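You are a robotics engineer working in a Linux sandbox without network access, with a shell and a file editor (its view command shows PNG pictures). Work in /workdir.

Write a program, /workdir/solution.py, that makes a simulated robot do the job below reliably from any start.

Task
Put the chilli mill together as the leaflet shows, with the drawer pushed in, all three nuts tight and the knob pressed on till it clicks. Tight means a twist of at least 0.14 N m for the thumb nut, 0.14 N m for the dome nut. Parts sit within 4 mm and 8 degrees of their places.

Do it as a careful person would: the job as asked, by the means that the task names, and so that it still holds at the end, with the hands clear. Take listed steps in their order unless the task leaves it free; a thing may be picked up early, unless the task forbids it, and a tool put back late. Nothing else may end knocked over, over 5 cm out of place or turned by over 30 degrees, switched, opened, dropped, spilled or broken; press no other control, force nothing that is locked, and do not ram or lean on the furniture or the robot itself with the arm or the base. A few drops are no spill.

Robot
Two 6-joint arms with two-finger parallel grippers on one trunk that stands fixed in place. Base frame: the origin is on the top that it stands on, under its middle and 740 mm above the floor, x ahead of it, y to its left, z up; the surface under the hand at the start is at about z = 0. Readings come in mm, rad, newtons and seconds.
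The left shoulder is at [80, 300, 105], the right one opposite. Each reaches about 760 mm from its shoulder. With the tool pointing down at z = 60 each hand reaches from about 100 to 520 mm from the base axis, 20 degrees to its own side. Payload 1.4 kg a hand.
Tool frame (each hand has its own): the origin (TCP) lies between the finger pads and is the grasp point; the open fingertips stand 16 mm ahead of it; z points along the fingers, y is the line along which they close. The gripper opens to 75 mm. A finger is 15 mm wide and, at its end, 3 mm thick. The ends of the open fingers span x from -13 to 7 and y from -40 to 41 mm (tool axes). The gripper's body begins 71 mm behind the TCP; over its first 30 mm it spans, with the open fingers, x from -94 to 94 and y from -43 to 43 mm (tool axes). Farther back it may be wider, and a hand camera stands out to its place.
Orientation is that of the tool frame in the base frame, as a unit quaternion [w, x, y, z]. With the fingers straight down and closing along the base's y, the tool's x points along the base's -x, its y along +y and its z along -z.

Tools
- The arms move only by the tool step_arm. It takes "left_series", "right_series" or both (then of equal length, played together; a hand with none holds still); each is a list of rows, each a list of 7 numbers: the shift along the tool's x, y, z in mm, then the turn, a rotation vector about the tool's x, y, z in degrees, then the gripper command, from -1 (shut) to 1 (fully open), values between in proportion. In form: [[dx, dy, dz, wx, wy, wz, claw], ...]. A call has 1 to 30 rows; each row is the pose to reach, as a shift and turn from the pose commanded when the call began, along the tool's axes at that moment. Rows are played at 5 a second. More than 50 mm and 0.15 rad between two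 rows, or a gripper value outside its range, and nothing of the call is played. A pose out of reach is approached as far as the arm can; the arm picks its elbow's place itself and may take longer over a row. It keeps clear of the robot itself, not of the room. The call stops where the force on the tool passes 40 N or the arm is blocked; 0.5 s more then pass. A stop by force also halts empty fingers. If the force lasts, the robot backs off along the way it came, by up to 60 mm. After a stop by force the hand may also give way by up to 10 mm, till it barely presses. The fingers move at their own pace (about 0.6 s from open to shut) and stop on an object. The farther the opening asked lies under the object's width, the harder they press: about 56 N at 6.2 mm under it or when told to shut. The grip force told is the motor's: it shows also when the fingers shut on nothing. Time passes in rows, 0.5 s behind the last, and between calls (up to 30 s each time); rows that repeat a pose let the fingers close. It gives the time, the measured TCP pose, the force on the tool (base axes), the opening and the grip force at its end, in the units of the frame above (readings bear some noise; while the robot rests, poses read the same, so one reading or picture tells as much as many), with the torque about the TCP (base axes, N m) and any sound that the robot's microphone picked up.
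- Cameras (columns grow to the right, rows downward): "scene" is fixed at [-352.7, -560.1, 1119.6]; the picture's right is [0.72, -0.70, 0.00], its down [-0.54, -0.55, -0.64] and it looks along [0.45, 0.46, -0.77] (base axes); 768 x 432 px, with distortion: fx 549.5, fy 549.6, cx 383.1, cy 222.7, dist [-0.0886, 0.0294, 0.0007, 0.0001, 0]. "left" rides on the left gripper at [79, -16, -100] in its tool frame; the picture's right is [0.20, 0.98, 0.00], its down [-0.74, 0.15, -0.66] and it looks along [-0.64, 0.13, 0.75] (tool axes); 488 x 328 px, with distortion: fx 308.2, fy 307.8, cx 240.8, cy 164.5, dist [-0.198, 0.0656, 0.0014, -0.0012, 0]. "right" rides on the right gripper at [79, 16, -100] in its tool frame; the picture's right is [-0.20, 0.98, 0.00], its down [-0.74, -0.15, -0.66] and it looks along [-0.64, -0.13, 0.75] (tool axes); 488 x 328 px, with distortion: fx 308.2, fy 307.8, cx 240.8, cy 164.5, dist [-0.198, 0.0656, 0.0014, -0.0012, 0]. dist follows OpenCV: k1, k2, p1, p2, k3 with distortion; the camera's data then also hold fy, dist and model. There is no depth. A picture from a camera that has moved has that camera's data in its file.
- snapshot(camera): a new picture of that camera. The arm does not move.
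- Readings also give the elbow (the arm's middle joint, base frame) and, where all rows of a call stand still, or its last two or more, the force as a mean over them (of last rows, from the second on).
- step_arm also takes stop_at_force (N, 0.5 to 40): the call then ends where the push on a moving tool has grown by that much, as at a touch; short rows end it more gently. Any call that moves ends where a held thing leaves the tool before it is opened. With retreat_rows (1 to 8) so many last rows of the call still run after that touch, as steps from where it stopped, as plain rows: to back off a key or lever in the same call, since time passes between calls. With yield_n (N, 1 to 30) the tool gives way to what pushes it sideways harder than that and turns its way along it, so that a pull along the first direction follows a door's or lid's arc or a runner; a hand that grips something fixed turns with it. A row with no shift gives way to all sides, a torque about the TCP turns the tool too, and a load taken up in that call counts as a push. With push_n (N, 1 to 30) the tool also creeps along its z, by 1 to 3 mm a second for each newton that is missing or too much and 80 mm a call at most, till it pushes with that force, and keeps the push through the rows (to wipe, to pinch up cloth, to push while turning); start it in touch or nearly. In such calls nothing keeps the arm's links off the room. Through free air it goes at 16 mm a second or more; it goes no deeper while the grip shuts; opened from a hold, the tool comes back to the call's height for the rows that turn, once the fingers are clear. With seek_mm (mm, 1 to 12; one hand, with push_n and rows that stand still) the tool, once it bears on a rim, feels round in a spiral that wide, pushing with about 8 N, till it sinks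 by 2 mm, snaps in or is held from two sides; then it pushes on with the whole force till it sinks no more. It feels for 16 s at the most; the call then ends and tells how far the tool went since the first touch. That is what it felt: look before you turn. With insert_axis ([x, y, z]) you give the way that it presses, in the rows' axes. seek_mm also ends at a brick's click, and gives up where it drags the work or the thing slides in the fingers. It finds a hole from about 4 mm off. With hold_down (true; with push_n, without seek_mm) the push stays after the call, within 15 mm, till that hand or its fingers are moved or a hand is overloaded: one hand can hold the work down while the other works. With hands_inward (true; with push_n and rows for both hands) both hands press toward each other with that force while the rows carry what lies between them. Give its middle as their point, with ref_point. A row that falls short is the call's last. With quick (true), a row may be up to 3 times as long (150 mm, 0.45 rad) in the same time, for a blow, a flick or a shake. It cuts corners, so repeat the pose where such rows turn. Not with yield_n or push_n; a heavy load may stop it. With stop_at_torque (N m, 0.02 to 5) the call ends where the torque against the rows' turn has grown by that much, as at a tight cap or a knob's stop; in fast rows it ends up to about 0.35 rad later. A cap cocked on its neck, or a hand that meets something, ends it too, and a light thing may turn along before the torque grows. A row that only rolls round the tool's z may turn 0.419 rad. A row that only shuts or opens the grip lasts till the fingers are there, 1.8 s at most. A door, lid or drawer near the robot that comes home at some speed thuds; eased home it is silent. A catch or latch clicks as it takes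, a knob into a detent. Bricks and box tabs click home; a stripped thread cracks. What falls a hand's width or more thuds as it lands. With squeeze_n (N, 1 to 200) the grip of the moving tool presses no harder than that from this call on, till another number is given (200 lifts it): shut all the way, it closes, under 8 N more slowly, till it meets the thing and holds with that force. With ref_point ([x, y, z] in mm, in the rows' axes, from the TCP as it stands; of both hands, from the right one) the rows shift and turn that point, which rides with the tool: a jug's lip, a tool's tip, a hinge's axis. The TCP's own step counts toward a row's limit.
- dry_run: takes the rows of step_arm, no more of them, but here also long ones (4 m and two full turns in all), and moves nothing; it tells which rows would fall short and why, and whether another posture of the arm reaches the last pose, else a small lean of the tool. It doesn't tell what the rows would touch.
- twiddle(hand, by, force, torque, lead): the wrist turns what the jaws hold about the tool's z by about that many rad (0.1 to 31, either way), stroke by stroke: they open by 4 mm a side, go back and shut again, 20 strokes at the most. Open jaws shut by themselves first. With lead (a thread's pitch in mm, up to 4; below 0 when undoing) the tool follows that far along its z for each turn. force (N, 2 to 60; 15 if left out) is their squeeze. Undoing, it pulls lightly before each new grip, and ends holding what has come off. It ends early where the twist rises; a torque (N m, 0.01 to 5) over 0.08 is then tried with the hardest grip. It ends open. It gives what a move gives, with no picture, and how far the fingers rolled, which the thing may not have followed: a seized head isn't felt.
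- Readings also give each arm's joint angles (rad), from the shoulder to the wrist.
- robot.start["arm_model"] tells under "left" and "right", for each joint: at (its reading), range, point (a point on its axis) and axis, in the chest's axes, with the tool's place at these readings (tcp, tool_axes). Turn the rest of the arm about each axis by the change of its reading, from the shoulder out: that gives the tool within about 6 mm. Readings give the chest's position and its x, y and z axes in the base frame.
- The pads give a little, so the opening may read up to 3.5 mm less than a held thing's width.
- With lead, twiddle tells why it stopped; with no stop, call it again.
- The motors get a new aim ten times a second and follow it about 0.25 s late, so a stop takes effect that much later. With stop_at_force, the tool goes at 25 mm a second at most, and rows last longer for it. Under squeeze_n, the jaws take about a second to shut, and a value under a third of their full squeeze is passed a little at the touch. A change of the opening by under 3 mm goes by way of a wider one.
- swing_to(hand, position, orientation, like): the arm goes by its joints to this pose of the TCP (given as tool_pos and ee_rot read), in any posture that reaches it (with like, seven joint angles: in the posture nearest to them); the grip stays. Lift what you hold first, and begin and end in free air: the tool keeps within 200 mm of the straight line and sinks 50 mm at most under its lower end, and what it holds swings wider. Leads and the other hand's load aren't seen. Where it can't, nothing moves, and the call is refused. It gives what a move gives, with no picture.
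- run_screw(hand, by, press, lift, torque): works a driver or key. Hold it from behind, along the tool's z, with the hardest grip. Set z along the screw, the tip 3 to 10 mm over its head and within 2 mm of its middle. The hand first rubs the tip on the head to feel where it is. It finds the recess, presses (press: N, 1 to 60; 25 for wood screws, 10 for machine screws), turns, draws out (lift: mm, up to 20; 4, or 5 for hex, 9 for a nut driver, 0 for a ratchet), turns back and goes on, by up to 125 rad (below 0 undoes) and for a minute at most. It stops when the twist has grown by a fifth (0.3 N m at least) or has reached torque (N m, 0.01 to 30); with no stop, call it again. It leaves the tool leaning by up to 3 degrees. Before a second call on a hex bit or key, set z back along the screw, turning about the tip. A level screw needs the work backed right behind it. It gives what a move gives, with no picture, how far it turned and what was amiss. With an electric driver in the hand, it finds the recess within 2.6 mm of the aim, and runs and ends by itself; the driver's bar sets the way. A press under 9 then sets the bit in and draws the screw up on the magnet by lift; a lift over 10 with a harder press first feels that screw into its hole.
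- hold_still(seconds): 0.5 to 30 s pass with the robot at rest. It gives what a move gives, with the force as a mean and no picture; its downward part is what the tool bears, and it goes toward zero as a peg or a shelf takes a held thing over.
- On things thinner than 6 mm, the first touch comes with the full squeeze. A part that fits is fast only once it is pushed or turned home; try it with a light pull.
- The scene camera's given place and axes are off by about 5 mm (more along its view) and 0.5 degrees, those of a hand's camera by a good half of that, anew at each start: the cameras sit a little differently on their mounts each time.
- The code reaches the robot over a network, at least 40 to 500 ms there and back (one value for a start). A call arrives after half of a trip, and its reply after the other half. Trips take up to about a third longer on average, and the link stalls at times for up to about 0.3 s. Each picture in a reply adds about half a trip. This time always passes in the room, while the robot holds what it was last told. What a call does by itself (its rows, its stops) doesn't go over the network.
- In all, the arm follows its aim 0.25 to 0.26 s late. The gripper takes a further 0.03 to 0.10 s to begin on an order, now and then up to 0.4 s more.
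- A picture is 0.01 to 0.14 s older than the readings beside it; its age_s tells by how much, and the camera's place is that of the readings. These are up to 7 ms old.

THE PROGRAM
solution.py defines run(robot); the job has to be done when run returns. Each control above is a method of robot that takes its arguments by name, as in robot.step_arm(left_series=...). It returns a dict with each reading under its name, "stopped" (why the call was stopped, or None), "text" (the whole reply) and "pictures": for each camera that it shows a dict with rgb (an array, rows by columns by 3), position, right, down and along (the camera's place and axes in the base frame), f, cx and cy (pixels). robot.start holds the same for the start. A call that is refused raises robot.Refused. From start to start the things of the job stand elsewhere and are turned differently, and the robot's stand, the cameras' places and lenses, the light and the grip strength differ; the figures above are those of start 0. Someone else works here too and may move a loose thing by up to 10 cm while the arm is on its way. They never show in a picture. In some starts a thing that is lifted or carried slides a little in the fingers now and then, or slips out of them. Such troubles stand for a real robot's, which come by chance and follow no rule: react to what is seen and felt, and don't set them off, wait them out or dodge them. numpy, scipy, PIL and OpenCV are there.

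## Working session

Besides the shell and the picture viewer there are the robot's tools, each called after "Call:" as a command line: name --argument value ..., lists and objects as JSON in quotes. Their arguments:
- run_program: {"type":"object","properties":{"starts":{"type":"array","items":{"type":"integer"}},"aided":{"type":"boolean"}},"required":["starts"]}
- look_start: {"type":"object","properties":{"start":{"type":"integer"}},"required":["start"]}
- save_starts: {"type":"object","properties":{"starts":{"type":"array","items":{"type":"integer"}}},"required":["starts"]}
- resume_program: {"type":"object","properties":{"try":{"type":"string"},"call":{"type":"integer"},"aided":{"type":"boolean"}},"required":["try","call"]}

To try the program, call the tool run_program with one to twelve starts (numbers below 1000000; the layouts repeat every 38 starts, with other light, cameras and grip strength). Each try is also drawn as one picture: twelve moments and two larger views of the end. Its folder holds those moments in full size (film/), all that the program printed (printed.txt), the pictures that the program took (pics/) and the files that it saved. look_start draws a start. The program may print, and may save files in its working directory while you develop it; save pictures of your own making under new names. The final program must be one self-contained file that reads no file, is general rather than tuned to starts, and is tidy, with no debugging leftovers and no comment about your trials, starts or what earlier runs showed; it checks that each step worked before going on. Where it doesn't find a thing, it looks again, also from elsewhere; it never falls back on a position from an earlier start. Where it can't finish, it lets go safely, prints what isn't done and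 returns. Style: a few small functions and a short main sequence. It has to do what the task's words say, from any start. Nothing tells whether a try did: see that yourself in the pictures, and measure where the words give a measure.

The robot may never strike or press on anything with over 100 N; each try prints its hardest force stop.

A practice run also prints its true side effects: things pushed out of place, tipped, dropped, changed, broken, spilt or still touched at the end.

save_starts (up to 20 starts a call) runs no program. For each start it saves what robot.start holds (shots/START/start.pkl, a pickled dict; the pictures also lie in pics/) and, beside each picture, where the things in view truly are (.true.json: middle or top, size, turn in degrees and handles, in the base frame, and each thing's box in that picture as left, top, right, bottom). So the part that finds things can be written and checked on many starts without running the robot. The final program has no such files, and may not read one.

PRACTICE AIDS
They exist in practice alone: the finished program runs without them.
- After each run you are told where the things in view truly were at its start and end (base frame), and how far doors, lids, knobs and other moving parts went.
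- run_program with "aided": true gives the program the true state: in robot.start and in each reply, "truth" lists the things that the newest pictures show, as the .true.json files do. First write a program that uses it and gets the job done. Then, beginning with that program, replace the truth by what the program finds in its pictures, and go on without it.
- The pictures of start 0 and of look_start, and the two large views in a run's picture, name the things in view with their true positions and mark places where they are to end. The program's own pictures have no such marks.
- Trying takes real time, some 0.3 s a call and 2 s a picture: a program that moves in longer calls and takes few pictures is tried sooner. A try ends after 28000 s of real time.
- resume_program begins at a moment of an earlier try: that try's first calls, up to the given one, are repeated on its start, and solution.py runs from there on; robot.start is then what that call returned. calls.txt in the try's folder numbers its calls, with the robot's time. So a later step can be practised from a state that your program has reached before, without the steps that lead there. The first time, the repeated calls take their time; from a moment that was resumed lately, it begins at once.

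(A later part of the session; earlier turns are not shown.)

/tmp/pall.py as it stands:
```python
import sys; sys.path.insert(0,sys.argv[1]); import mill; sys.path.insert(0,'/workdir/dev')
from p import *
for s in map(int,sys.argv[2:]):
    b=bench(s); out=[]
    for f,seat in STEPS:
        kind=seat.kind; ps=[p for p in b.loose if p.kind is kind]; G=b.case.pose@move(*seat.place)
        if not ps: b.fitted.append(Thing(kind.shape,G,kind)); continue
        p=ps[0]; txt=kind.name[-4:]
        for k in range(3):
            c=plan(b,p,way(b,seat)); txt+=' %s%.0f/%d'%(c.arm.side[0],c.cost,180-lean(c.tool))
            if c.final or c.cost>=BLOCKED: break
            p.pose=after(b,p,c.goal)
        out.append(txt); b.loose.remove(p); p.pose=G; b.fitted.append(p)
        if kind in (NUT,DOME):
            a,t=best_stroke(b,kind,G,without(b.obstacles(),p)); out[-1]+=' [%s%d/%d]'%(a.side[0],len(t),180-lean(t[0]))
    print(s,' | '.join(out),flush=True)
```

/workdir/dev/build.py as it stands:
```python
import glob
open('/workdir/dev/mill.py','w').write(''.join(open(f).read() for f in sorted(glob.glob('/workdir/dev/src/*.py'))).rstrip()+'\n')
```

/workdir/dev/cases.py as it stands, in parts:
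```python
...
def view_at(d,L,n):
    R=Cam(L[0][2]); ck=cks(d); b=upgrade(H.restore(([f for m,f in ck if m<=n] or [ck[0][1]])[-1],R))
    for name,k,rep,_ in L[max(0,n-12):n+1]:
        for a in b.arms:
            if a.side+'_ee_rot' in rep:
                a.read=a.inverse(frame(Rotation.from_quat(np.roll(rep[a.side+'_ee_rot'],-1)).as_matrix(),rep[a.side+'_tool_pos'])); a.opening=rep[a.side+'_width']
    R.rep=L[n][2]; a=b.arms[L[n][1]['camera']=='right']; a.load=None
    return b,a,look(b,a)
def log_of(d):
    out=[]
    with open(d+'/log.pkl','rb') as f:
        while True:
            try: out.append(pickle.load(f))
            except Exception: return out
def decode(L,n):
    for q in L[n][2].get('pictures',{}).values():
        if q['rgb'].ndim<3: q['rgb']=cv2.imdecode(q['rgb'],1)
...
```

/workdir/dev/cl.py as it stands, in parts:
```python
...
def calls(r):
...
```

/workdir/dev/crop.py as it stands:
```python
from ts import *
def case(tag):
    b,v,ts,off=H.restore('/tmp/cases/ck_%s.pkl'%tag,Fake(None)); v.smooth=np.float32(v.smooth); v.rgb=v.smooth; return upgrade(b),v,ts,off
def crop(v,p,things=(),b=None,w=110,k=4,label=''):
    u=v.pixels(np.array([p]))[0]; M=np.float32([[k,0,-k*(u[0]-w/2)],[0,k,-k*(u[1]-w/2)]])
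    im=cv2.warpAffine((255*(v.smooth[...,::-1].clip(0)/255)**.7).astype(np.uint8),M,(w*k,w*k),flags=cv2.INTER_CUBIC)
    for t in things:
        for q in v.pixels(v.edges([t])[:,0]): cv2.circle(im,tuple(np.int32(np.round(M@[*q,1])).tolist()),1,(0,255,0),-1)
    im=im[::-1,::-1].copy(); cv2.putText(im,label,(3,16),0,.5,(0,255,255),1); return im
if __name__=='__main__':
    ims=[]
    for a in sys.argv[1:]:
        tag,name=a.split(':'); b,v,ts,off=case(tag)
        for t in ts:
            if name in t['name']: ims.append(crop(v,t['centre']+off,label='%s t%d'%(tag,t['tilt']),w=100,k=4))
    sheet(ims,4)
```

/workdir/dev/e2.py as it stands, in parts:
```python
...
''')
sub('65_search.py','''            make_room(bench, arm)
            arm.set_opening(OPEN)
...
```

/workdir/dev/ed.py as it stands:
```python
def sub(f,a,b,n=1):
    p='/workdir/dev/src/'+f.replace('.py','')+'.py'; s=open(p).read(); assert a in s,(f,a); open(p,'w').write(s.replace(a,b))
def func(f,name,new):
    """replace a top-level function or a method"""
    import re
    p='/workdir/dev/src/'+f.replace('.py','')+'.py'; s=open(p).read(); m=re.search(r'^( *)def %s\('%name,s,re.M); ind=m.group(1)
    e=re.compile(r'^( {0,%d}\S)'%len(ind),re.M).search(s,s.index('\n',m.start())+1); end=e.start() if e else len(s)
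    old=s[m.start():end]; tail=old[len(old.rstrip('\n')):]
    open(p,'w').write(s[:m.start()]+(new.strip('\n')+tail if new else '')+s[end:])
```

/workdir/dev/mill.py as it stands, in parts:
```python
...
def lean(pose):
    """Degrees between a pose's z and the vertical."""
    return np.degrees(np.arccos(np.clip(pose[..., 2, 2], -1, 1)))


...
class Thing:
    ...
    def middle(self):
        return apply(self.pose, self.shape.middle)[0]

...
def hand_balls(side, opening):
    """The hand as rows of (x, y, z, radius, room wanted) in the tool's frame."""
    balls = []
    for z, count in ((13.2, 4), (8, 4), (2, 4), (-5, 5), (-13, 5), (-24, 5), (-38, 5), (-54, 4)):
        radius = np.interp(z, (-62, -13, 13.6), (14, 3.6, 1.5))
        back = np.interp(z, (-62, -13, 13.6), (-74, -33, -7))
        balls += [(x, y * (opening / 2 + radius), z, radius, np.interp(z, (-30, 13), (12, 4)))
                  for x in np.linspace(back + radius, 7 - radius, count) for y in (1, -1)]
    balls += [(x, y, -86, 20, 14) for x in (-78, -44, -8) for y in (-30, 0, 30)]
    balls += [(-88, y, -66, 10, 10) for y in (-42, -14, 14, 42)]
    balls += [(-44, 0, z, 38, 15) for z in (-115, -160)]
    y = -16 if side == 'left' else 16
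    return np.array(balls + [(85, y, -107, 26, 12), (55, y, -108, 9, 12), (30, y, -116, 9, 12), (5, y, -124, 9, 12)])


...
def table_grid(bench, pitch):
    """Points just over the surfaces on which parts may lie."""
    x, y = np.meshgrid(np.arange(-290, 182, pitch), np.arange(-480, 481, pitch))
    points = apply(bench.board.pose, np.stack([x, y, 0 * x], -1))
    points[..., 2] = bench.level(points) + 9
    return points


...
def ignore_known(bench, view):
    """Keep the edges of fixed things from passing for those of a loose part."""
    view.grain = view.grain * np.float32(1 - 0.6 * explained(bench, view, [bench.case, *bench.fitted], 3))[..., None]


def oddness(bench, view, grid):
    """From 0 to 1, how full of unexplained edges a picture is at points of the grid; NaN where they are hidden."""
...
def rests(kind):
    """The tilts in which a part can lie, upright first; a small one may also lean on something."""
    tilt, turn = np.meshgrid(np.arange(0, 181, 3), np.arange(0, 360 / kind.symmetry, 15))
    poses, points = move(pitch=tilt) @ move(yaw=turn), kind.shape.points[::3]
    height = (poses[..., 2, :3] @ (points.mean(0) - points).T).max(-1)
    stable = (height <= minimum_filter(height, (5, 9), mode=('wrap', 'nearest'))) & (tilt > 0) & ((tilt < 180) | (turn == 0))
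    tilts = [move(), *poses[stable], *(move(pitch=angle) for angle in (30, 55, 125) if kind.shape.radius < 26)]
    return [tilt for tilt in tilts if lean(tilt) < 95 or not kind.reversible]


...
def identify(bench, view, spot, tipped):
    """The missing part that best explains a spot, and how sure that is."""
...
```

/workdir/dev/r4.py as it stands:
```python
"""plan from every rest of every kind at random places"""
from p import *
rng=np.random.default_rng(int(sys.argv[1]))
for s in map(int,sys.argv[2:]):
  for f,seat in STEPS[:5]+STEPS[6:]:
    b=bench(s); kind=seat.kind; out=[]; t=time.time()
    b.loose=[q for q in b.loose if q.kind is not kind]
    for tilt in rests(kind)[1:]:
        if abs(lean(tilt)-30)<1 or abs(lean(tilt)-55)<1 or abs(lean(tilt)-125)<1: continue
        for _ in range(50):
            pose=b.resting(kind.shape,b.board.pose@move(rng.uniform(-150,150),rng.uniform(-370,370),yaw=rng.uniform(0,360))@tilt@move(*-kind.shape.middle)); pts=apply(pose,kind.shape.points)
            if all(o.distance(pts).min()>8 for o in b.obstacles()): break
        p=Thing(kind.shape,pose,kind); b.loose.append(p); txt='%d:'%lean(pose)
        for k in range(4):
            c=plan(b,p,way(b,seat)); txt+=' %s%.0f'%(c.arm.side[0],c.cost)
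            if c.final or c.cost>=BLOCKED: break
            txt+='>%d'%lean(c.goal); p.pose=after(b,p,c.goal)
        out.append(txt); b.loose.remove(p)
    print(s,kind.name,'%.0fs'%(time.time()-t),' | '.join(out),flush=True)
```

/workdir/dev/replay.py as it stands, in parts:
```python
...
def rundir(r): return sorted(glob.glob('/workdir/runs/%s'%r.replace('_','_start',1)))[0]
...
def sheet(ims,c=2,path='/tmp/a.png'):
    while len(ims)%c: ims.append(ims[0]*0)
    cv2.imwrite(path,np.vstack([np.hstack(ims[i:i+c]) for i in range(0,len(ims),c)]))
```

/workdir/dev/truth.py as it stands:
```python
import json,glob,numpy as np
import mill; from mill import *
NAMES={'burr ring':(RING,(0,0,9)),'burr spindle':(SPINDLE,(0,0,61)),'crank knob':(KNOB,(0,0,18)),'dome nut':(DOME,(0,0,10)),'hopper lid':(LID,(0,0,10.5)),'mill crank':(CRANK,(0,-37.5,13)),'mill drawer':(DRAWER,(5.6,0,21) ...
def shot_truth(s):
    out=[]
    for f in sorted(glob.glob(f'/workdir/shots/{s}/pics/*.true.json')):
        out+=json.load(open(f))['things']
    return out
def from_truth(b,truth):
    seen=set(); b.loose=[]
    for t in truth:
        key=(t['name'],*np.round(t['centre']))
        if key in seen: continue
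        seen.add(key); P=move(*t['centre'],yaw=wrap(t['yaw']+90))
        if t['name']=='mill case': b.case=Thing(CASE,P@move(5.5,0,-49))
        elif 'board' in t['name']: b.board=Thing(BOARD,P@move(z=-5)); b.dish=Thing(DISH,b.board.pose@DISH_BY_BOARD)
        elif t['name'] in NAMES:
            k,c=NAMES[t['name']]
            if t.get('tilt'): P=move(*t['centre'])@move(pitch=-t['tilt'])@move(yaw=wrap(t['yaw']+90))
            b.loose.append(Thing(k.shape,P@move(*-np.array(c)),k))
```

View /tmp/a.png

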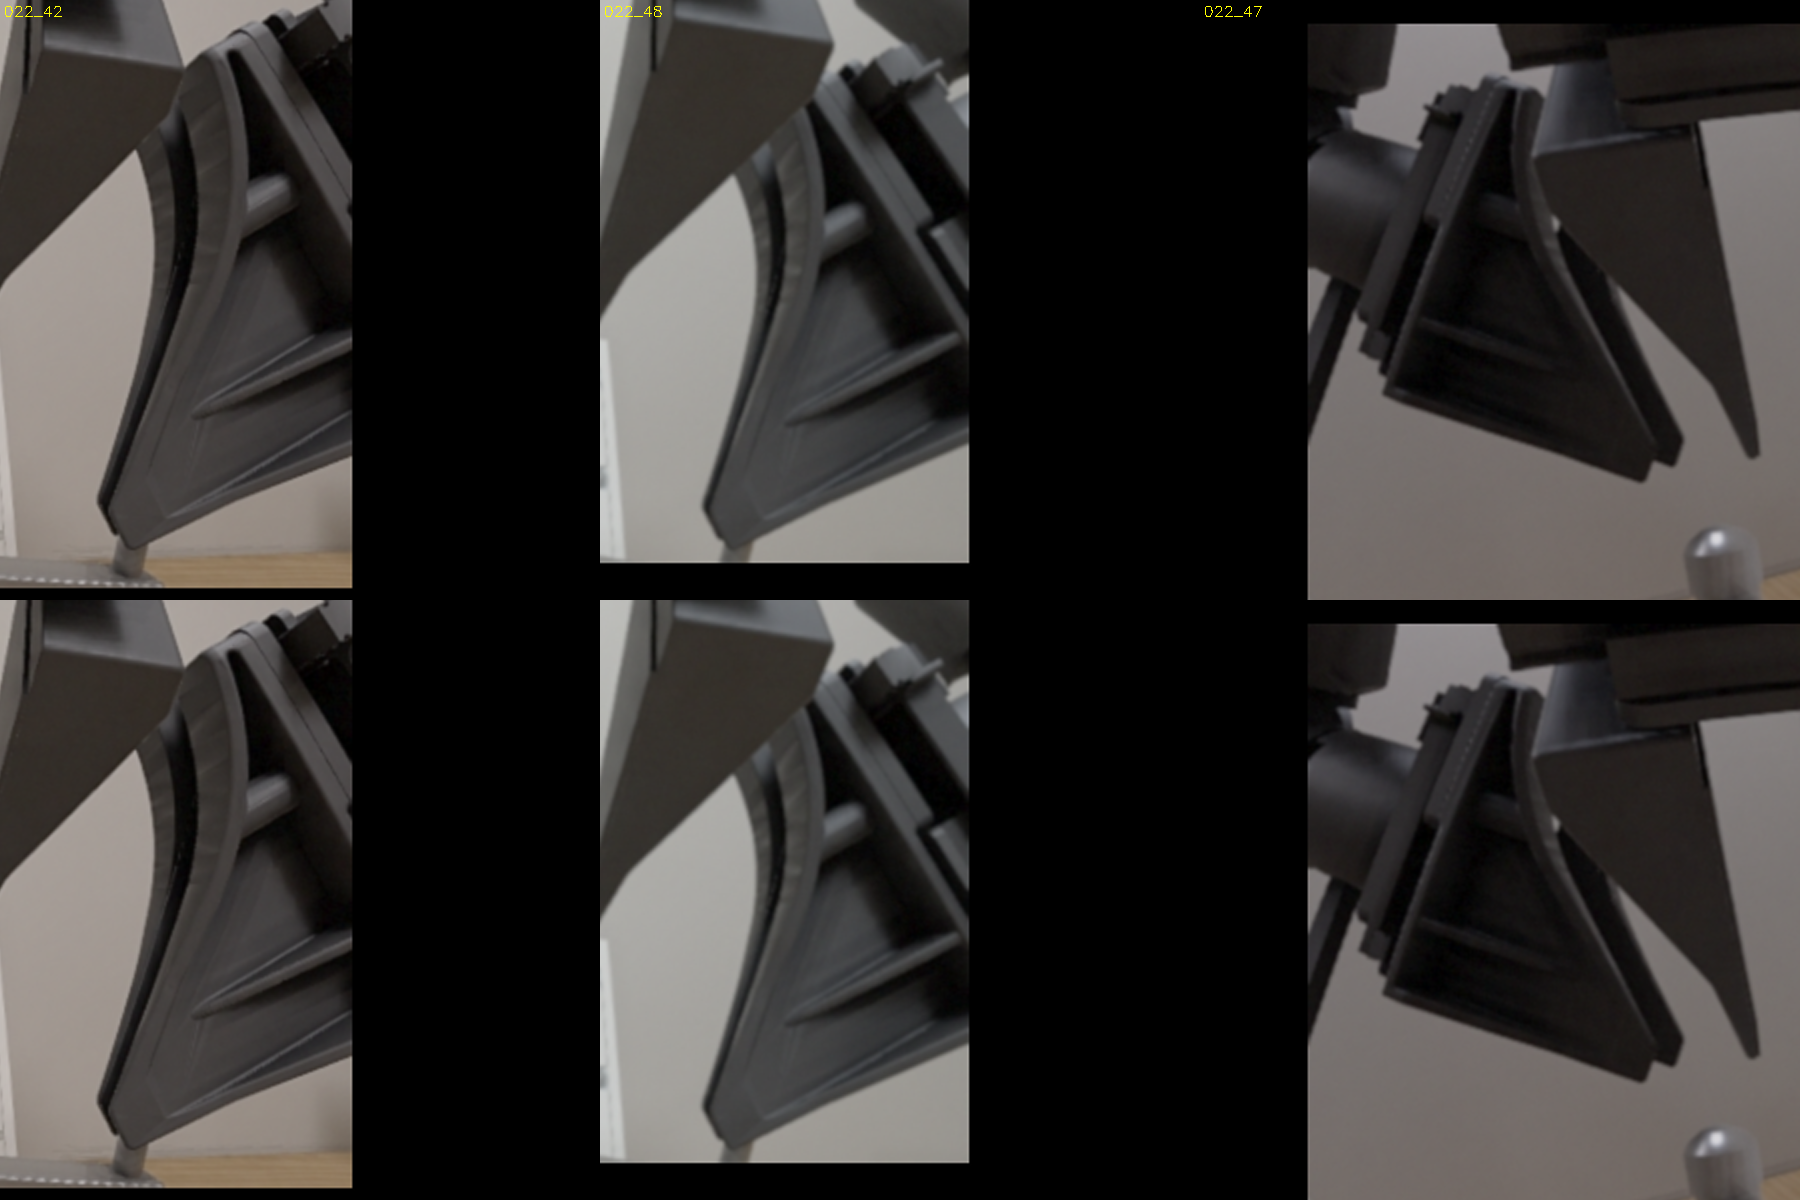

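```bash
cd /workdir/dev; export OPENBLAS_NUM_THREADS=1; cat > /tmp/e.py <<'E'
import sys; sys.path.insert(0,'/workdir/dev')
from ed import *
sub('40_arm',"""    balls += [(x, y, -86, 20, 14) for x in (-78, -44, -8) for y in (-30, 0, 30)]
    balls += [(-88, y, -66, 10, 10) for y in (-42, -14, 14, 42)]
""","""    balls += [(x, y * (opening / 2 + 10), z, 9, 11) for x, z in ((-88, -64), (-74, -60)) for y in (1, -1)]
    balls += [(x, y, -86, 20, 14) for x in (-78, -44, -8) for y in (-30, 0, 30)]
""")
E
python /tmp/e.py; python build.py;  (python /tmp/pall.py /workdir/dev 0 2 4 6 8 9 12 17 > /tmp/p2.txt & python r4.py 2 5 > /tmp/r1.txt; wait); paste -d'\n' /tmp/p1.txt /tmp/p2.txt; cat /tmp/r1.txt
```

```text
0 awer l5/15 l0/15 | ndle l0/22 | ring l2/37 | pper r0/37 |  nut l1/45 [l8/30] | lid l0/30 | ring l0/29 | rank r0/30 | knob r0/30
0 awer l5/15 l0/15 | ndle l0/22 | ring r4/45 | pper r0/37 |  nut l1/45 [l8/30] | lid l0/30 | ring l0/29 | rank r0/30 | knob r0/30
2 awer l5/15 l0/15 | ndle l0/22 | ring l2/37 | pper r0/37 |  nut l0/22 [l8/30] |  nut r0/22 [r8/30] | lid l0/30 | ring r2/67 | rank l3/37 |  nut r1/30 [l7/45] | knob r0/30
2 awer l5/15 l0/15 | ndle l0/22 | ring l4/45 | pper r0/37 |  nut l0/22 [l8/30] |  nut r0/22 [r8/30] | lid l0/30 | ring r2/67 | rank l3/37 |  nut r1/30 [l7/45] | knob r0/30
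4 awer l0/7 | ndle l0/15 | ring l2/37 | pper l0/37 |  nut l0/22 [l7/30] |  nut l0/15 [r8/37] | lid l0/22 | ring l6/14 l0/22 | rank l11/37 l0/30 |  nut l0/30 [l7/52] | knob l0/30
4 awer l1/7 | ndle l0/15 | ring l4/45 | pper l0/37 |  nut l0/22 [l7/30] |  nut l0/15 [r8/37] | lid l0/22 | ring l6/14 l0/22 | rank l11/37 l0/30 |  nut l0/30 [l7/45] | knob l0/30
6 awer l1/7 | ndle l0/15 | ring l2/37 | pper r1/45 |  nut l0/22 [l8/30] |  nut r0/22 [r8/30] | lid l0/22 | ring l0/22 | rank r5/7 l0/30 |  nut r0/37 [l7/52] | knob r0/30
6 awer l1/7 | ndle l0/15 | ring l4/45 | pper r1/45 |  nut l0/22 [l7/30] |  nut r0/22 [r8/37] | lid l0/22 | ring l0/22 | rank r6/7 l0/30 |  nut r0/37 [l7/52] | knob r0/30
8 awer l0/15 | ndle l0/22 | ring r2/37 | pper r0/37 |  nut l0/22 [l8/30] |  nut r0/22 [r8/30] | lid l0/30 | ring l0/29 | rank l3/22 |  nut r5/45 [l7/45] | knob r0/30
8 awer l0/15 | ndle l0/22 | ring r5/45 | pper r0/37 |  nut l0/22 [l8/30] |  nut r0/22 [r8/30] | lid l0/30 | ring l0/29 | rank l3/22 |  nut l5/45 [l7/45] | knob r0/30
9 awer l1/7 | ndle l0/22 | ring r5/45 | pper r0/37 |  nut r2/22 [l8/30] |  nut r0/22 [r8/30] | lid r0/30 | ring l0/30 | rank r0/30 |  nut l0/29 [l7/45] | knob r0/30
9 awer l5/7 | ndle l0/22 | ring r7/45 | pper r0/37 |  nut r2/22 [l8/30] |  nut r0/22 [r8/30] | lid r0/30 | ring l0/30 | rank r0/30 |  nut l0/29 [l7/45] | knob r0/30
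12 awer l5/15 l0/15 | ndle l0/30 | ring r2/37 | pper r0/30 |  nut r1/15 [l8/30] |  nut r0/22 [r8/30] | lid r1/45 | ring r0/22 | rank r1/30 | knob r0/30
12 awer l5/15 l0/15 | ndle l0/30 | ring l7/45 | pper r0/30 |  nut r1/15 [l8/37] |  nut r0/22 [r7/30] | lid r1/45 | ring r0/22 | rank r1/30 | knob r0/30
17 awer l5/15 l0/15 | ndle l0/30 | ring l3/45 | pper r0/30 |  nut r0/15 [l8/30] |  nut r0/15 [r8/30] | lid r0/22 | ring l0/37 | rank r5/7 r0/30 |  nut r0/29 [r7/45] | knob r6/74
17 awer l5/15 l0/15 | ndle l0/30 | ring l7/45 | pper r0/30 |  nut r0/15 [l8/37] |  nut r0/15 [r7/30] | lid r0/22 | ring l0/37 | rank r5/7 r0/30 |  nut r0/29 [r7/45] | knob r6/74
5 drawer 37s 89: r8>0 r0 | 177: r102>89 r102>89 r102>89 r102>89 | 89: r17>0 r0 | 111: r14>39 r0 | 72: l6>0 l0 | 111: l16>39 l0 | 89: r17>0 r0
5 spindle 1s 96: r4
5 burr ring 1s 89: l6
5 hopper 5s 180: r22>90 l1 | 89: l2
5 thumb nut 17s 50: l0 | 89: r17>90 r1 | 180: r25>90 l2
5 lid 0s 180: l1000
5 spacer ring 0s 89: l1
5 crank 23s 89: r26>35 r0 | 117: r34>90 l0 | 89: l1000 | 117: l27>90 l1 | 170: r41>104 l2 | 153: l42>104 l2
5 dome nut 5s 92: l2 | 180: r22>89 l1
5 knob 9s 81: l2 | 180: r25>90 r1
```

```bash
cd /workdir/dev; export OPENBLAS_NUM_THREADS=1; sed -i 's/b=upgrade(H.restore((\[f for m,f in ck if m<=n\] or \[ck\[0\]\[1\]\])\[-1\],R))/b=H.restore(([f for m,f in ck if m<=n] or [ck[0][1]])[-1],R); b=upgrade(b[0] if isinstance(b,tuple) else b)/' cases.py; cat > nf.py <<'E'
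"""nf.py run KIND x,y,z calls... : identify at given calls with the part removed"""
from cl import *
from cases import *
from crop import crop
import time
H.log=lambda *a:0; H.QUIET[0]=True
d=rundir(sys.argv[1]); L=log_of(d); kind=getattr(mill,sys.argv[2]); pt=np.array(sys.argv[3].split(','),float); ims=[]
for n in map(int,sys.argv[4:]):
    decode(L,n); b,a,v=view_at(d,L,n); b.loose=[p for p in b.loose if p.kind is not kind]; t=time.time()
    ignore_known(b,v); grid=table_grid(b,4); odd=np.nan_to_num(oddness(b,v,grid)); peaks=(odd>.1)&(odd>=maximum_filter(odd,13))
    res=[(identify(b,v,s,True),s) for s in [*grid[peaks],pt] if norm(s-pt)<70]
    print(n,'%.0fs'%(time.time()-t),[(s.round().tolist(),p and (p.middle.round().tolist(),round(lean(p.pose))),round(q,2)) for (p,q),s in res])
    p=max(res,key=lambda r:r[0][1])[0][0]; ims.append(crop(v,pt,[p] if p else [],w=240,k=2,label=str(n)))
sheet(ims,3,sys.argv[1].join(('/tmp/nf','.png')))
E
cat > /tmp/e.py <<'E'
import sys; sys.path.insert(0,'/workdir/dev')
from ed import *
sub('65_search','"""The tilts in which a part can lie, upright first; a small one may also lean on something."""','"""The tilts in which a part can lie, upright first; a round or square one may also lean on something."""')
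sub('65_search',"for angle in (30, 55, 125) if kind.shape.radius < 26)]","for angle in (27, 52, 72, 125) if kind.symmetry > 2)]")
E
python /tmp/e.py; python build.py; (python nf.py 023_4 SPINDLE 480,140,25 285 287 289 291 333 335 337 339 & python nf.py 023_7 LID 209,75,25 470 497 499 501 503 569; wait); python -c "
import cv2,numpy as np
cv2.imwrite('/tmp/a.png',np.vstack([cv2.imread('/tmp/nf023_4.png')[:960],cv2.imread('/tmp/nf023_7.png')]))"
```

```text
470 4s [([204.0, 48.0, 19.0], ([209.0, 75.0, 30.0], 26), np.float64(0.51)), ([212.0, 104.0, 19.0], ([209.0, 75.0, 30.0], 26), np.float64(0.51)), ([209.0, 75.0, 25.0], ([209.0, 74.0, 30.0], 26), np.float64(0.5))]
497 3s [([208.0, 40.0, 19.0], ([209.0, 73.0, 30.0], 28), np.float64(0.53)), ([209.0, 75.0, 25.0], ([209.0, 73.0, 30.0], 28), np.float64(0.52))]
499 5s [([208.0, 76.0, 19.0], ([208.0, 75.0, 31.0], 28), np.float64(0.5)), ([248.0, 112.0, 19.0], ([205.0, 67.0, 32.0], 70), np.float64(0.33)), ([209.0, 75.0, 25.0], ([208.0, 75.0, 31.0], 28), np.float64(0.49))]
501 3s [([208.0, 72.0, 19.0], ([208.0, 74.0, 31.0], 28), np.float64(0.49)), ([209.0, 75.0, 25.0], ([208.0, 74.0, 31.0], 28), np.float64(0.49))]
503 3s [([200.0, 40.0, 19.0], ([208.0, 73.0, 30.0], 28), np.float64(0.49)), ([209.0, 75.0, 25.0], ([208.0, 73.0, 31.0], 28), np.float64(0.49))]
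569 3s [([192.0, 92.0, 19.0], ([208.0, 75.0, 30.0], 28), np.float64(0.56)), ([209.0, 75.0, 25.0], ([208.0, 75.0, 30.0], 28), np.float64(0.56))]
285 7s [([510.0, 143.0, 9.0], ([487.0, 146.0, 38.0], 77), np.float64(0.58)), ([480.0, 140.0, 25.0], ([486.0, 146.0, 38.0], 76), np.float64(0.59))]
287 7s [([426.0, 158.0, 19.0], ([404.0, 44.0, 122.0], 72), np.float64(-0.0)), ([480.0, 140.0, 25.0], ([470.0, 84.0, 44.0], 75), np.float64(0.24))]
289 10s [([458.0, 150.0, 19.0], ([486.0, 142.0, 44.0], 71), np.float64(0.38)), ([510.0, 159.0, 9.0], ([483.0, 136.0, 53.0], 65), np.float64(0.63)), ([480.0, 140.0, 25.0], ([483.0, 137.0, 51.0], 63), np.float64(0.6))]
291 10s [([510.0, 123.0, 9.0], ([483.0, 156.0, 50.0], 60), np.float64(0.5)), ([462.0, 139.0, 19.0], ([486.0, 151.0, 42.0], 73), np.float64(0.55)), ([480.0, 140.0, 25.0], ([484.0, 155.0, 48.0], 60), np.float64(0.52))]
333 7s [([474.0, 143.0, 19.0], ([463.0, 147.0, 36.0], 122), np.float64(0.33)), ([480.0, 140.0, 25.0], ([486.0, 147.0, 38.0], 76), np.float64(0.55))]
335 7s [([426.0, 158.0, 19.0], ([404.0, 44.0, 122.0], 72), np.float64(-0.0)), ([480.0, 140.0, 25.0], ([471.0, 85.0, 44.0], 75), np.float64(0.25))]
337 10s [([462.0, 151.0, 19.0], ([482.0, 135.0, 54.0], 60), np.float64(0.59)), ([510.0, 159.0, 9.0], ([483.0, 136.0, 53.0], 62), np.float64(0.62)), ([480.0, 140.0, 25.0], ([481.0, 134.0, 56.0], 61), np.float64(0.63))]
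339 10s [([510.0, 123.0, 9.0], ([486.0, 151.0, 42.0], 73), np.float64(0.61)), ([462.0, 139.0, 19.0], ([484.0, 156.0, 49.0], 59), np.float64(0.51)), ([480.0, 140.0, 25.0], ([486.0, 151.0, 42.0], 73), np.float64(0.6))]
```

View /tmp/a.png

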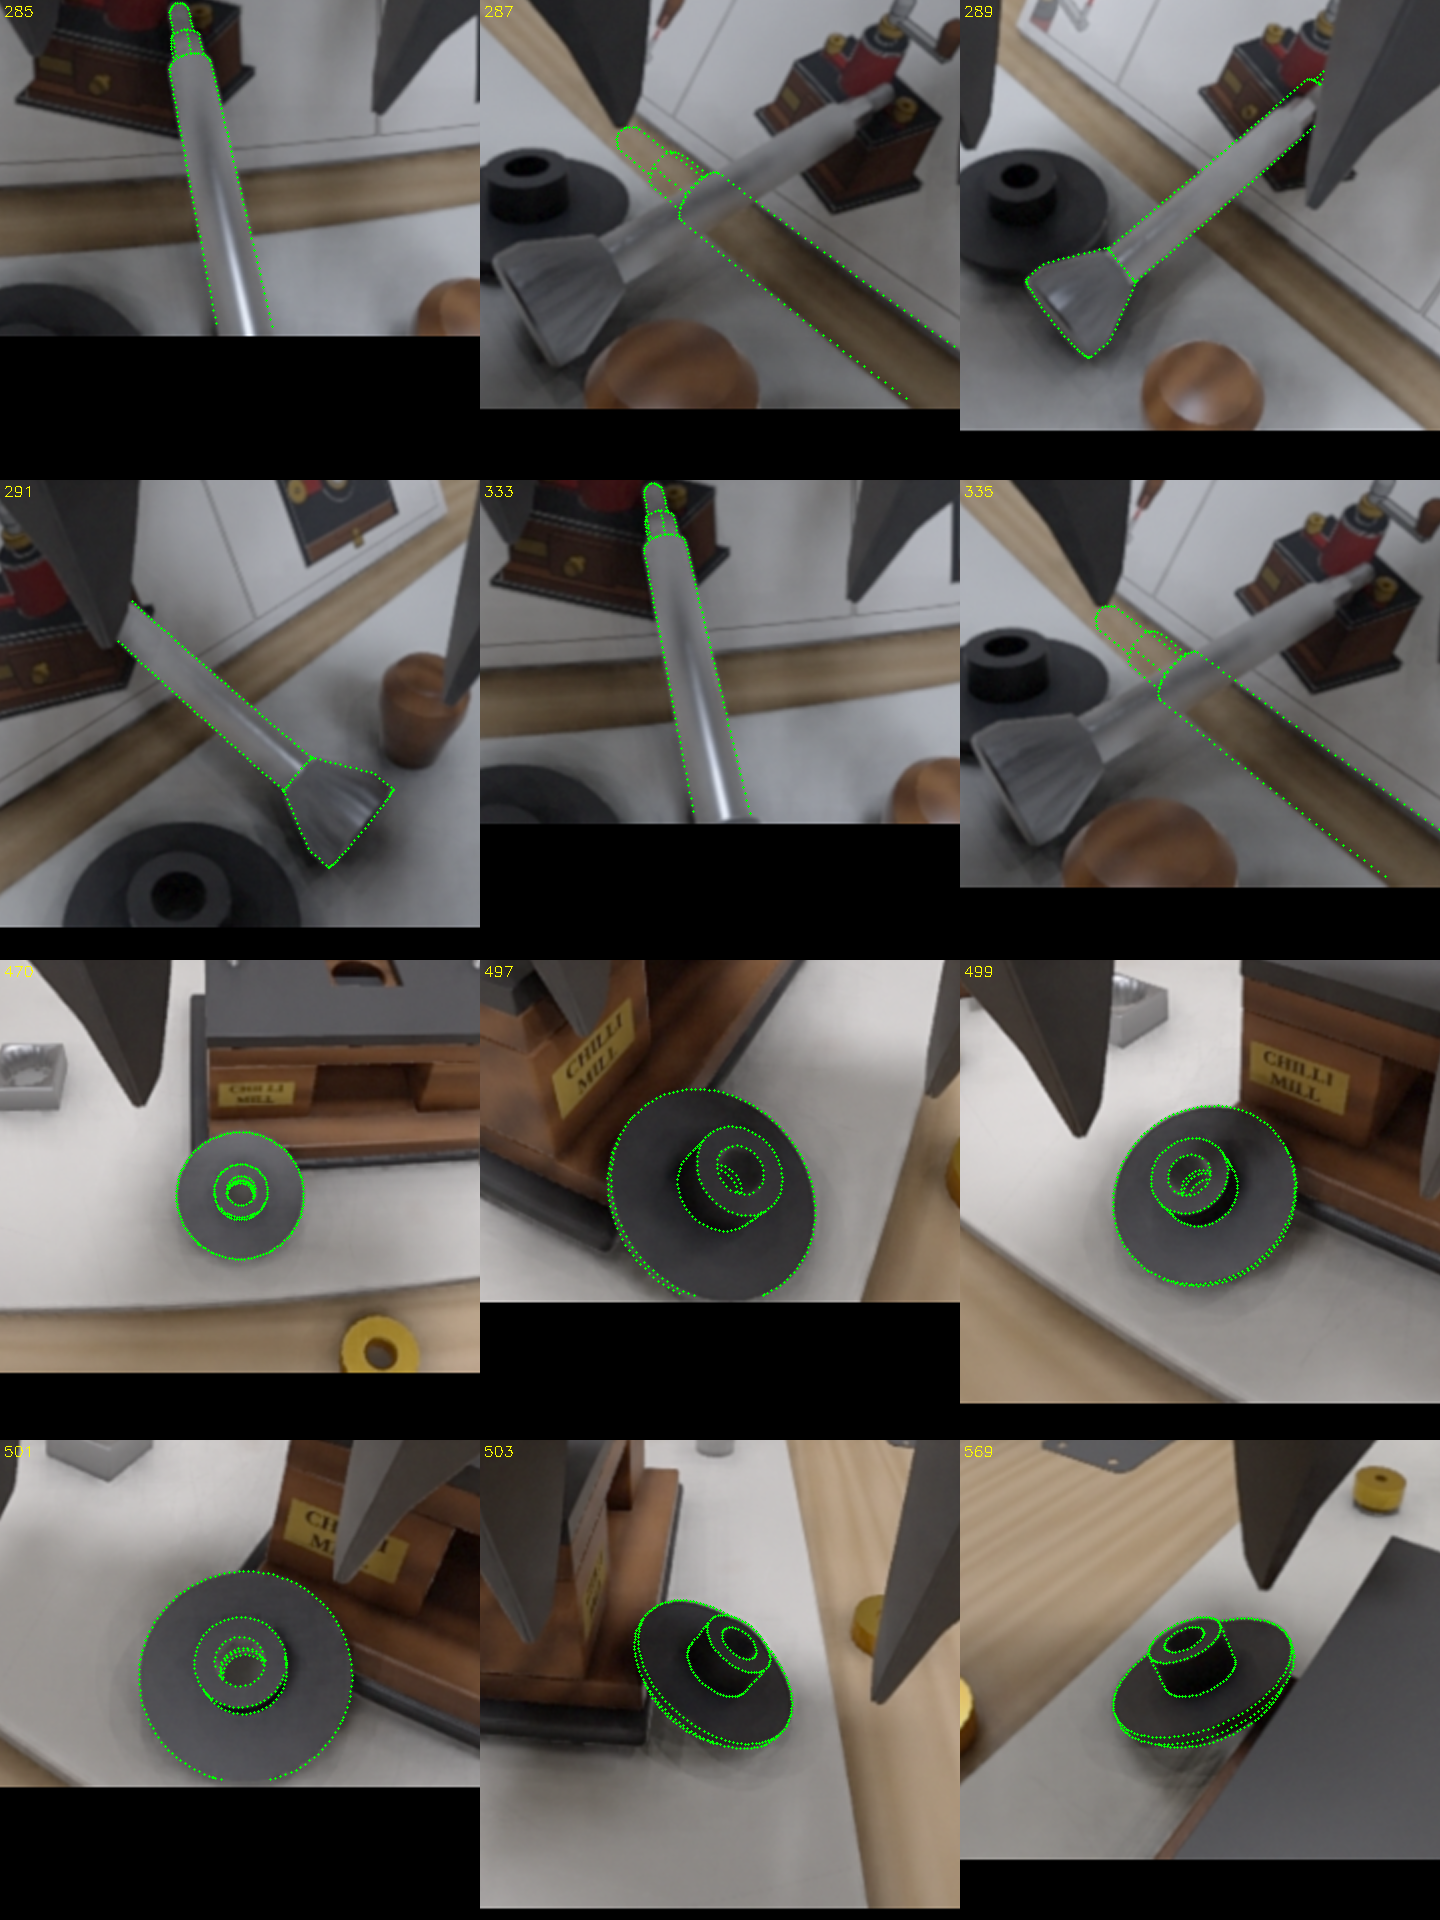

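```bash
cd /workdir/dev; ls; cat harness.py; cat exp.py; cat build.py; wc -l src/*.py
```

```text
__pycache__
build.py
bundle.py
cal.py
cal0.py
cams.pkl
case.py
cases.py
cl.py
crop.py
dm.py
e1.py
e2.py
e3.py
ed.py
eng.py
exp.py
fk.py
free.txt
g.sh
gfit.py
gfit2.py
gfit3.py
guardmap.py
harness.py
kin.py
lint.py
mill.py
mont.py
nf.py
o.sh
o1.py
o1s.py
ov.py
p.py
parts.py
r1.py
r2.py
r3.py
r4.py
rec.py
replay.py
sl.py
src
src_015
src_019
src_020
src_021
src_022
src_023
sv.py
sweeps.py
t1.py
t2.py
t3.py
tab.py
truth.py
ts.py
vv.py
why.py
z.py
zc.py
zz.py
import os,sys,pickle,time,io
import numpy as np, cv2
import mill
np.set_printoptions(precision=2,suppress=True,linewidth=170)
class Rec:
    def __init__(s,robot,n0=0):
        s._r=robot; s.start=robot.start; s.Refused=robot.Refused; s.n=n0; s.f=open('log.pkl','wb'); s.t0=time.time(); s.c0=time.process_time(); s.sim=robot.start.get('time',0); s.pic=None; s.out=open('out.txt','w',buffering=1)
        pickle.dump(('start',{},robot.start,0),s.f); os.makedirs('ov',exist_ok=True)
    def __getattr__(s,n):
        f=getattr(s._r,n)
        def g(**k):
            flush(); t=time.time(); r=f(**k); s.n+=1; s.sim=r.get('time',s.sim); s.last=r
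            q=dict(r)
            if 'pictures' in q: q['pictures']={c:{a:(b if a!='rgb' else cv2.imencode('.png',b)[1]) for a,b in p.items()} for c,p in q['pictures'].items()}
            pickle.dump((n,k,q,time.time()-t),s.f); s.f.flush()
            if r.get('stopped'): log('STOP',n,r['stopped'])
            ex=extra(r)
            if ex and n!='snapshot': log('  text:',ex)
            return r
        return g
def extra(r):
    return ' | '.join(l for l in r.get('text','').split('\n') if l and not l.startswith(('left_','right_','time:','chest','head pan','left joints','right joints')))[:400]
def load(p):
    out=[]
    with open(p+'/log.pkl','rb') as f:
        while True:
            try: e=pickle.load(f)
            except (EOFError,pickle.UnpicklingError): return out
            for q in e[2].get('pictures',{}).values():
                if q['rgb'].ndim<3: q['rgb']=cv2.imdecode(q['rgb'],1)
            out.append(e)
R=None; OV={}
def log(*a):
    if R is None: print(*a)
    else: print('[%d %.0fs]'%(R.n,R.sim),*[('%.2f'%x if isinstance(x,float) else x) for x in a],file=R.out)
def flush():
    for v,n,items in OV.values(): cv2.imwrite('ov/%03d.jpg'%n,overlay(v,items),[1,88])
    OV.clear()
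def overlay(v,items,k=2):
    im=cv2.resize((255*(v.rgb[...,::-1]/255)**.75).astype(np.uint8),None,fx=k,fy=k,interpolation=cv2.INTER_CUBIC)
    for uv,s in items:
        for p in ((uv+.5)*k-.5).round().astype(int):
            if 0<=p[0]<im.shape[1] and 0<=p[1]<im.shape[0]: im[p[1],p[0]]=(0,255,0) if s>.3 else (0,0,255)
    return im[::-1,::-1] if v.size[0]<600 else im
def mark(view,pts,s=1):
    OV.setdefault(id(view),(view,R.n if R else 0,[]))[2].append((view.pixels(pts),s))
_fit=mill.fit_edges
QUIET=[False]
def fit_edges(view,edges,pivot,prior,guesses=2,start=None):
    f=_fit(view,edges,pivot,prior,guesses,start)
    if R and len(edges) and not QUIET[0] and (start is not None or sys._getframe(1).f_code.co_name!='fit_thing'):
        mark(view,mill.apply(pivot@mill.twist(f.twist)@mill.inv(pivot),edges[:,0]),f.support)
    return f
mill.fit_edges=fit_edges
def named():
    d={k:v for k,v in vars(mill).items() if isinstance(v,(mill.Shape,mill.Kind))}
    d.update({k+'.shape':v.shape for k,v in d.items() if isinstance(v,mill.Kind)}); return d
def save(name,obj):
    ids={id(v):k for k,v in named().items()}
    class P(pickle.Pickler):
        def persistent_id(s,o): return 'robot' if o is R else ids.get(id(o))
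    with open('ck_%s.pkl'%name,'wb') as f: pickle.dump(R.n,f); P(f).dump(obj)
    log('CHECKPOINT',name)
def restore(path,robot=None):
    class U(pickle.Unpickler):
        def persistent_load(s,k): return robot or R if k=='robot' else named()[k]
    with open(path,'rb') as f:
        n=pickle.load(f)
        if R: R.n=n
        return U(f).load()
def begin(robot):
    global R; R=Rec(robot); return R
def end():
    flush(); print('calls',R.n,'sim %.0f real %.0f cpu %.0f'%(R.sim,time.time()-R.t0,time.process_time()-R.c0))
def trace(*names):
    """log calls of mill functions"""
    def wrapf(n,f):
        def g(*a,**k):
            r=f(*a,**k); log(n,[x.kind.name for x in a if isinstance(x,mill.Thing) and x.kind],'->',r if not isinstance(r,mill.Carry) else '%s %.1f tilt %.0f az %.0f'%(r.arm.side,r.cost,180-mill.lean(r.tool),np.degrees(np.arctan2(*(-(r.goal@r.tool)[1::-1,0]))))); return r
        return g
    for n in names: setattr(mill,n,wrapf(n,getattr(mill,n)))
_ft=mill.fit_thing
def fit_thing(view,thing,*a,**k):
    p,f=_ft(view,thing,*a,**k)
    if not QUIET[0]: log('   fit',thing.kind.name if thing.kind else '','s%d l%d'%(100*f.support,f.length),f.twist,'at',p[:3,3],'lean %.1f yaw %.1f'%(mill.lean(p),mill.heading(p)))
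    return p,f
mill.fit_thing=fit_thing
_sight=mill.Arm.sight
def sight(s,*a,**k):
    f=_sight(s,*a,**k)
    if f.length: log('   sight',s.side,'s%d l%d'%(100*f.support,f.length),f.twist)
    return f
mill.Arm.sight=sight
def state(a,tag=''):
    r=R.last; log(tag,'tcp',a.tool[:3,3],'w',a.opening,'F',np.array(r.get(a.side+'_contact_force',[])),'T',np.array(r.get(a.side+'_wrist_torque',[])),*(('load',a.load.pose[:3,3],'lean %.1f'%mill.lean(a.load.pose)) if a.load else ()))
def truth(name):
    for t in R.last.get('truth',[]):
        if name in t['name']: log('   TRUTH',t['name'],t['centre'],t['yaw'],t['tilt'])
_settle=mill.Arm.settle
def settle(s,path,*a,**k):
    n=R.n; _settle(s,path,*a,**k); log('     settle',R.n-n,'miss',(s.forward(s.read)-s.forward(path[-1]))[:3,3],'slack %.2f'%s.slack(s.read).min())
mill.Arm.settle=settle
START=int(os.getcwd().split('start')[-1].split('_')[0]) if 'runs/' in os.getcwd() else None
import harness as H; from harness import log,state
import traceback,time
H.trace('plan','approach')
from truth import *
TRUE={}
def tru(*names):
    return ' '.join('%s%s y%d t%d'%(t['name'].split()[-1],np.array(t['centre']),t['yaw'],t['tilt']) for t in H.R.last.get('truth',[]) if (not names or any(n in t['name'] for n in names)) and t['name'] in NAMES and (t['centre'][2]>65 or names and names[0] in t['name']))
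def spy(name,after=None,before=None,quiet=False):
    f=getattr(mill,name)
    def g(*a,**k):
        if before: before(*a)
        q=H.QUIET[0]; H.QUIET[0]=q or quiet
        try: r=f(*a,**k)
        finally: H.QUIET[0]=q
        if after: after(r,*a)
        return r
    g.__name__=name; setattr(mill,name,g); mill.STEPS=tuple((g if s is f else s,seat) for s,seat in mill.STEPS)
def desc(p): return '%s %s lean %.0f'%(p.kind.name,p.middle.round(),lean(p.pose))
def recog(r,b,v,bare,*a):
    for p in b.loose: H.mark(v,v.edges([p],b.things())[:,0])
    for s in r: H.mark(v,s+np.random.randn(200,3)*2,0)
    log('recognise',len(r),'left; missing',[k.name for k in b.missing()])
spy('find_mill',lambda r,b: log('MILL',untwist(b.case.pose)),quiet=True)
spy('recognise',recog,quiet=True)
spy('identify',lambda r,b,v,s,t: log('   identify',s.round(),t,'->',desc(r[0]),'%.2f'%r[1]) if r[1]>.4 else 0,quiet=True)
spy('close_look',before=lambda b,p,*a: log('close_look',p.round()))
spy('search',lambda r,b,d: log('SEARCHED',[desc(p) for p in b.loose],'missing',[k.name for k in b.missing()]))
spy('nut_height',lambda r,b,a,n,g: log('HEIGHT %.1f'%r,tru('nut','crank')))
spy('stroke',lambda r,a,t,w: log('   stroke T',np.array(r[a.side+'_wrist_torque']),'w',a.opening))
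spy('best_stroke',lambda r,*a: log('best_stroke',r[0].side,len(r[1]),'tilt %.0f'%(180-lean(r[1][0]))))
spy('regard_load',lambda r,b,a: log('  load',a.load.kind.name,untwist(inv(b.case.pose)@a.load.pose),tru(a.load.kind.name.split()[-1],'spindle')))
spy('press',lambda r,a,F: log('press',F,r[a.side+'_contact_force']))

spy('let_go',lambda r,b,a: log('let go',a.tool[:3,3]))
spy('confirm',lambda r,b,*a: log('CONFIRMED',r.kind.name,tru()))

spy('track',lambda r,b,v,p,s: log('  NOT TRACKED',p.kind.name) if not r else 0)
LIMIT=[1e9]
def attempt(b,f,*a):
    name=f.__name__
    if a and isinstance(a[0],Seat): i=[s for _,s in mill.STEPS].index(a[0]); name='%d %s'%(i,a[0].kind.name); H.save(str(i) if not os.path.exists('ck_%d.pkl'%i) else '%d_%d'%(i,H.R.n),b)
    if H.R.sim>LIMIT[0] and f.__name__!='make_room': raise Over
    log('STEP',name)
    try: f(b,*a); log('DONE',name); return True
    except Trouble as e:
        log('TROUBLE',e); print(name,':',e)
        try: mill.recover(b)
        except Trouble as e: log('TROUBLE in recover',e); print('recover:',e)
mill.attempt=attempt
import os
def main(robot,limit=1e9,ck=None,first=0,last=99):
    R=H.begin(robot); LIMIT[0]=limit
    try:
        if not ck: mill.STEPS=mill.STEPS[:last+1]; mill.run(R)
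        else:
            b=H.restore(ck)
            for f,seat in mill.STEPS[first:last+1]:
                if not any(attempt(b,f,seat) or (attempt(b,mill.inspect,[s for _,s in mill.STEPS].index(seat)) and False) for _ in range(3)): break
            for a in b.arms: mill.make_room(b,a)
    except Over: print('OVER TIME')
    except Exception: log(traceback.format_exc()); print(traceback.format_exc()[-600:])
    finally: H.end()

def light(v):
    import copy
    w=copy.copy(v); w.rgb=np.uint8(v.rgb); w.smooth=None
    for k in ('gradients','grain'): w.__dict__.pop(k,0)
    return w
def keep(b,views,part): H.save('v%d'%H.R.n,(b,[light(v) for v in views],part,H.R.last.get('truth',[])))
def said(r,b,views,part):
    t=Thing(part.shape,r[0],part.kind); log('LIKELIEST',desc(part),'->',desc(t),'%.2f'%r[1],'| TRUE',true_of(part.kind,t.middle))
    for v in views: H.mark(v,v.edges([t])[:,0])
def true_of(kind,near):
    ts=[t for t in H.R.last.get('truth',[]) if t['name'] in NAMES and NAMES[t['name']][0] is kind]
    t=min(ts,key=lambda t: norm(t['centre']-near),default=None)
    return t and (t['centre'],t['tilt'])
spy('likeliest',said,before=keep,quiet=True)
def chaos(robot,limit):
    R=H.begin(robot); rng=np.random.default_rng(H.START); b=Bench(R); res=[]
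    try:
        attempt(b,mill.survey)
        seats=[s for _,s in mill.STEPS[:5]+mill.STEPS[6:]]; w=np.array([1,1.5,2,1,2.5,1.5,1.5,2,3,3.]); order=rng.choice(10,10,False,w/w.sum())
        for i in order:
            if R.sim>limit: break
            seat=seats[i]; kind=seat.kind; goal=b.case.pose@move(*seat.place); rise=seat.gates[0].height+seat.hover+6 if seat.gates else 0
            way=lifted(goal,rise) if seat.gates else goal@move([-64,-103,-103],[0,18,-18],[0,5,5],yaw=[0,-11,11]); st={}
            def over(c): return (c.goal@move(z=rise+14) if seat.gates else goal@move(-104,0,20))@inv(c.arm.grip)
            def drop(b):
                c=mill.fetch(b,kind,way); a=c.arm; mill.make_room(b,a); path=b.route(a,a.nearest(over(c))); aims=a.ahead(path); k=int(rng.uniform(0,.75)*len(path))
                a.command(aims[:k+3],np.where(np.arange(len(aims[:k+3]))<k,-1,min(2*(kind.width+14)/OPEN-1,1))); log('DROPPED',kind.name,a.tool[:3,3]); st['dropped']=R.sim
                a.set_opening(0); mill.regard_load(b,a)
            def again(b):
                if kind is NUT and len([p for p in b.loose if p.kind is NUT])==1 and not st.get('both'): st['both']=1; mill.search(b,lambda: NUT not in b.missing())
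                keepoff=[p for p in b.loose if p in before and p.kind is kind]
                for p in keepoff: p.kind=CRANK_PIN
                try: c=mill.fetch(b,kind,way)
                finally:
                    for p in keepoff: p.kind=kind
                mill.travel(b,c.arm,over(c)); mill.check_grip(b,c); st['tilt']=true_of(kind,c.arm.load.middle); st['t']=R.sim; mill.put_by(b,c.arm,0)
            H.save('c%d'%R.n,b)
            for _ in range(2):
                if 'dropped' not in st: attempt(b,drop)
            before=list(b.loose)
            for n in range(4):
                if 'tilt' not in st and R.sim-st.get('dropped',0)<420: attempt(b,again)
            r='%s %s n%d %ds'%(kind.name,'FAIL' if 'tilt' not in st else 'ok' if st['tilt'] and st['tilt'][1]<12 else 'WRONG %s'%(st['tilt'],),n,st.get('t',R.sim)-st.get('dropped',0)); log('RESULT',r); print('RESULT',r)
    except Exception: log(traceback.format_exc()); print(traceback.format_exc()[-600:])
    finally: H.end()
import glob
open('/workdir/dev/mill.py','w').write(''.join(open(f).read() for f in sorted(glob.glob('/workdir/dev/src/*.py'))).rstrip()+'\n')
    71 src/10_geometry.py
   201 src/20_shapes.py
   183 src/30_vision.py
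   390 src/40_arm.py
   248 src/50_plan.py
    92 src/60_find.py
   284 src/65_search.py
   201 src/70_handle.py
   360 src/80_fit.py
    58 src/90_main.py
  2088 total
```

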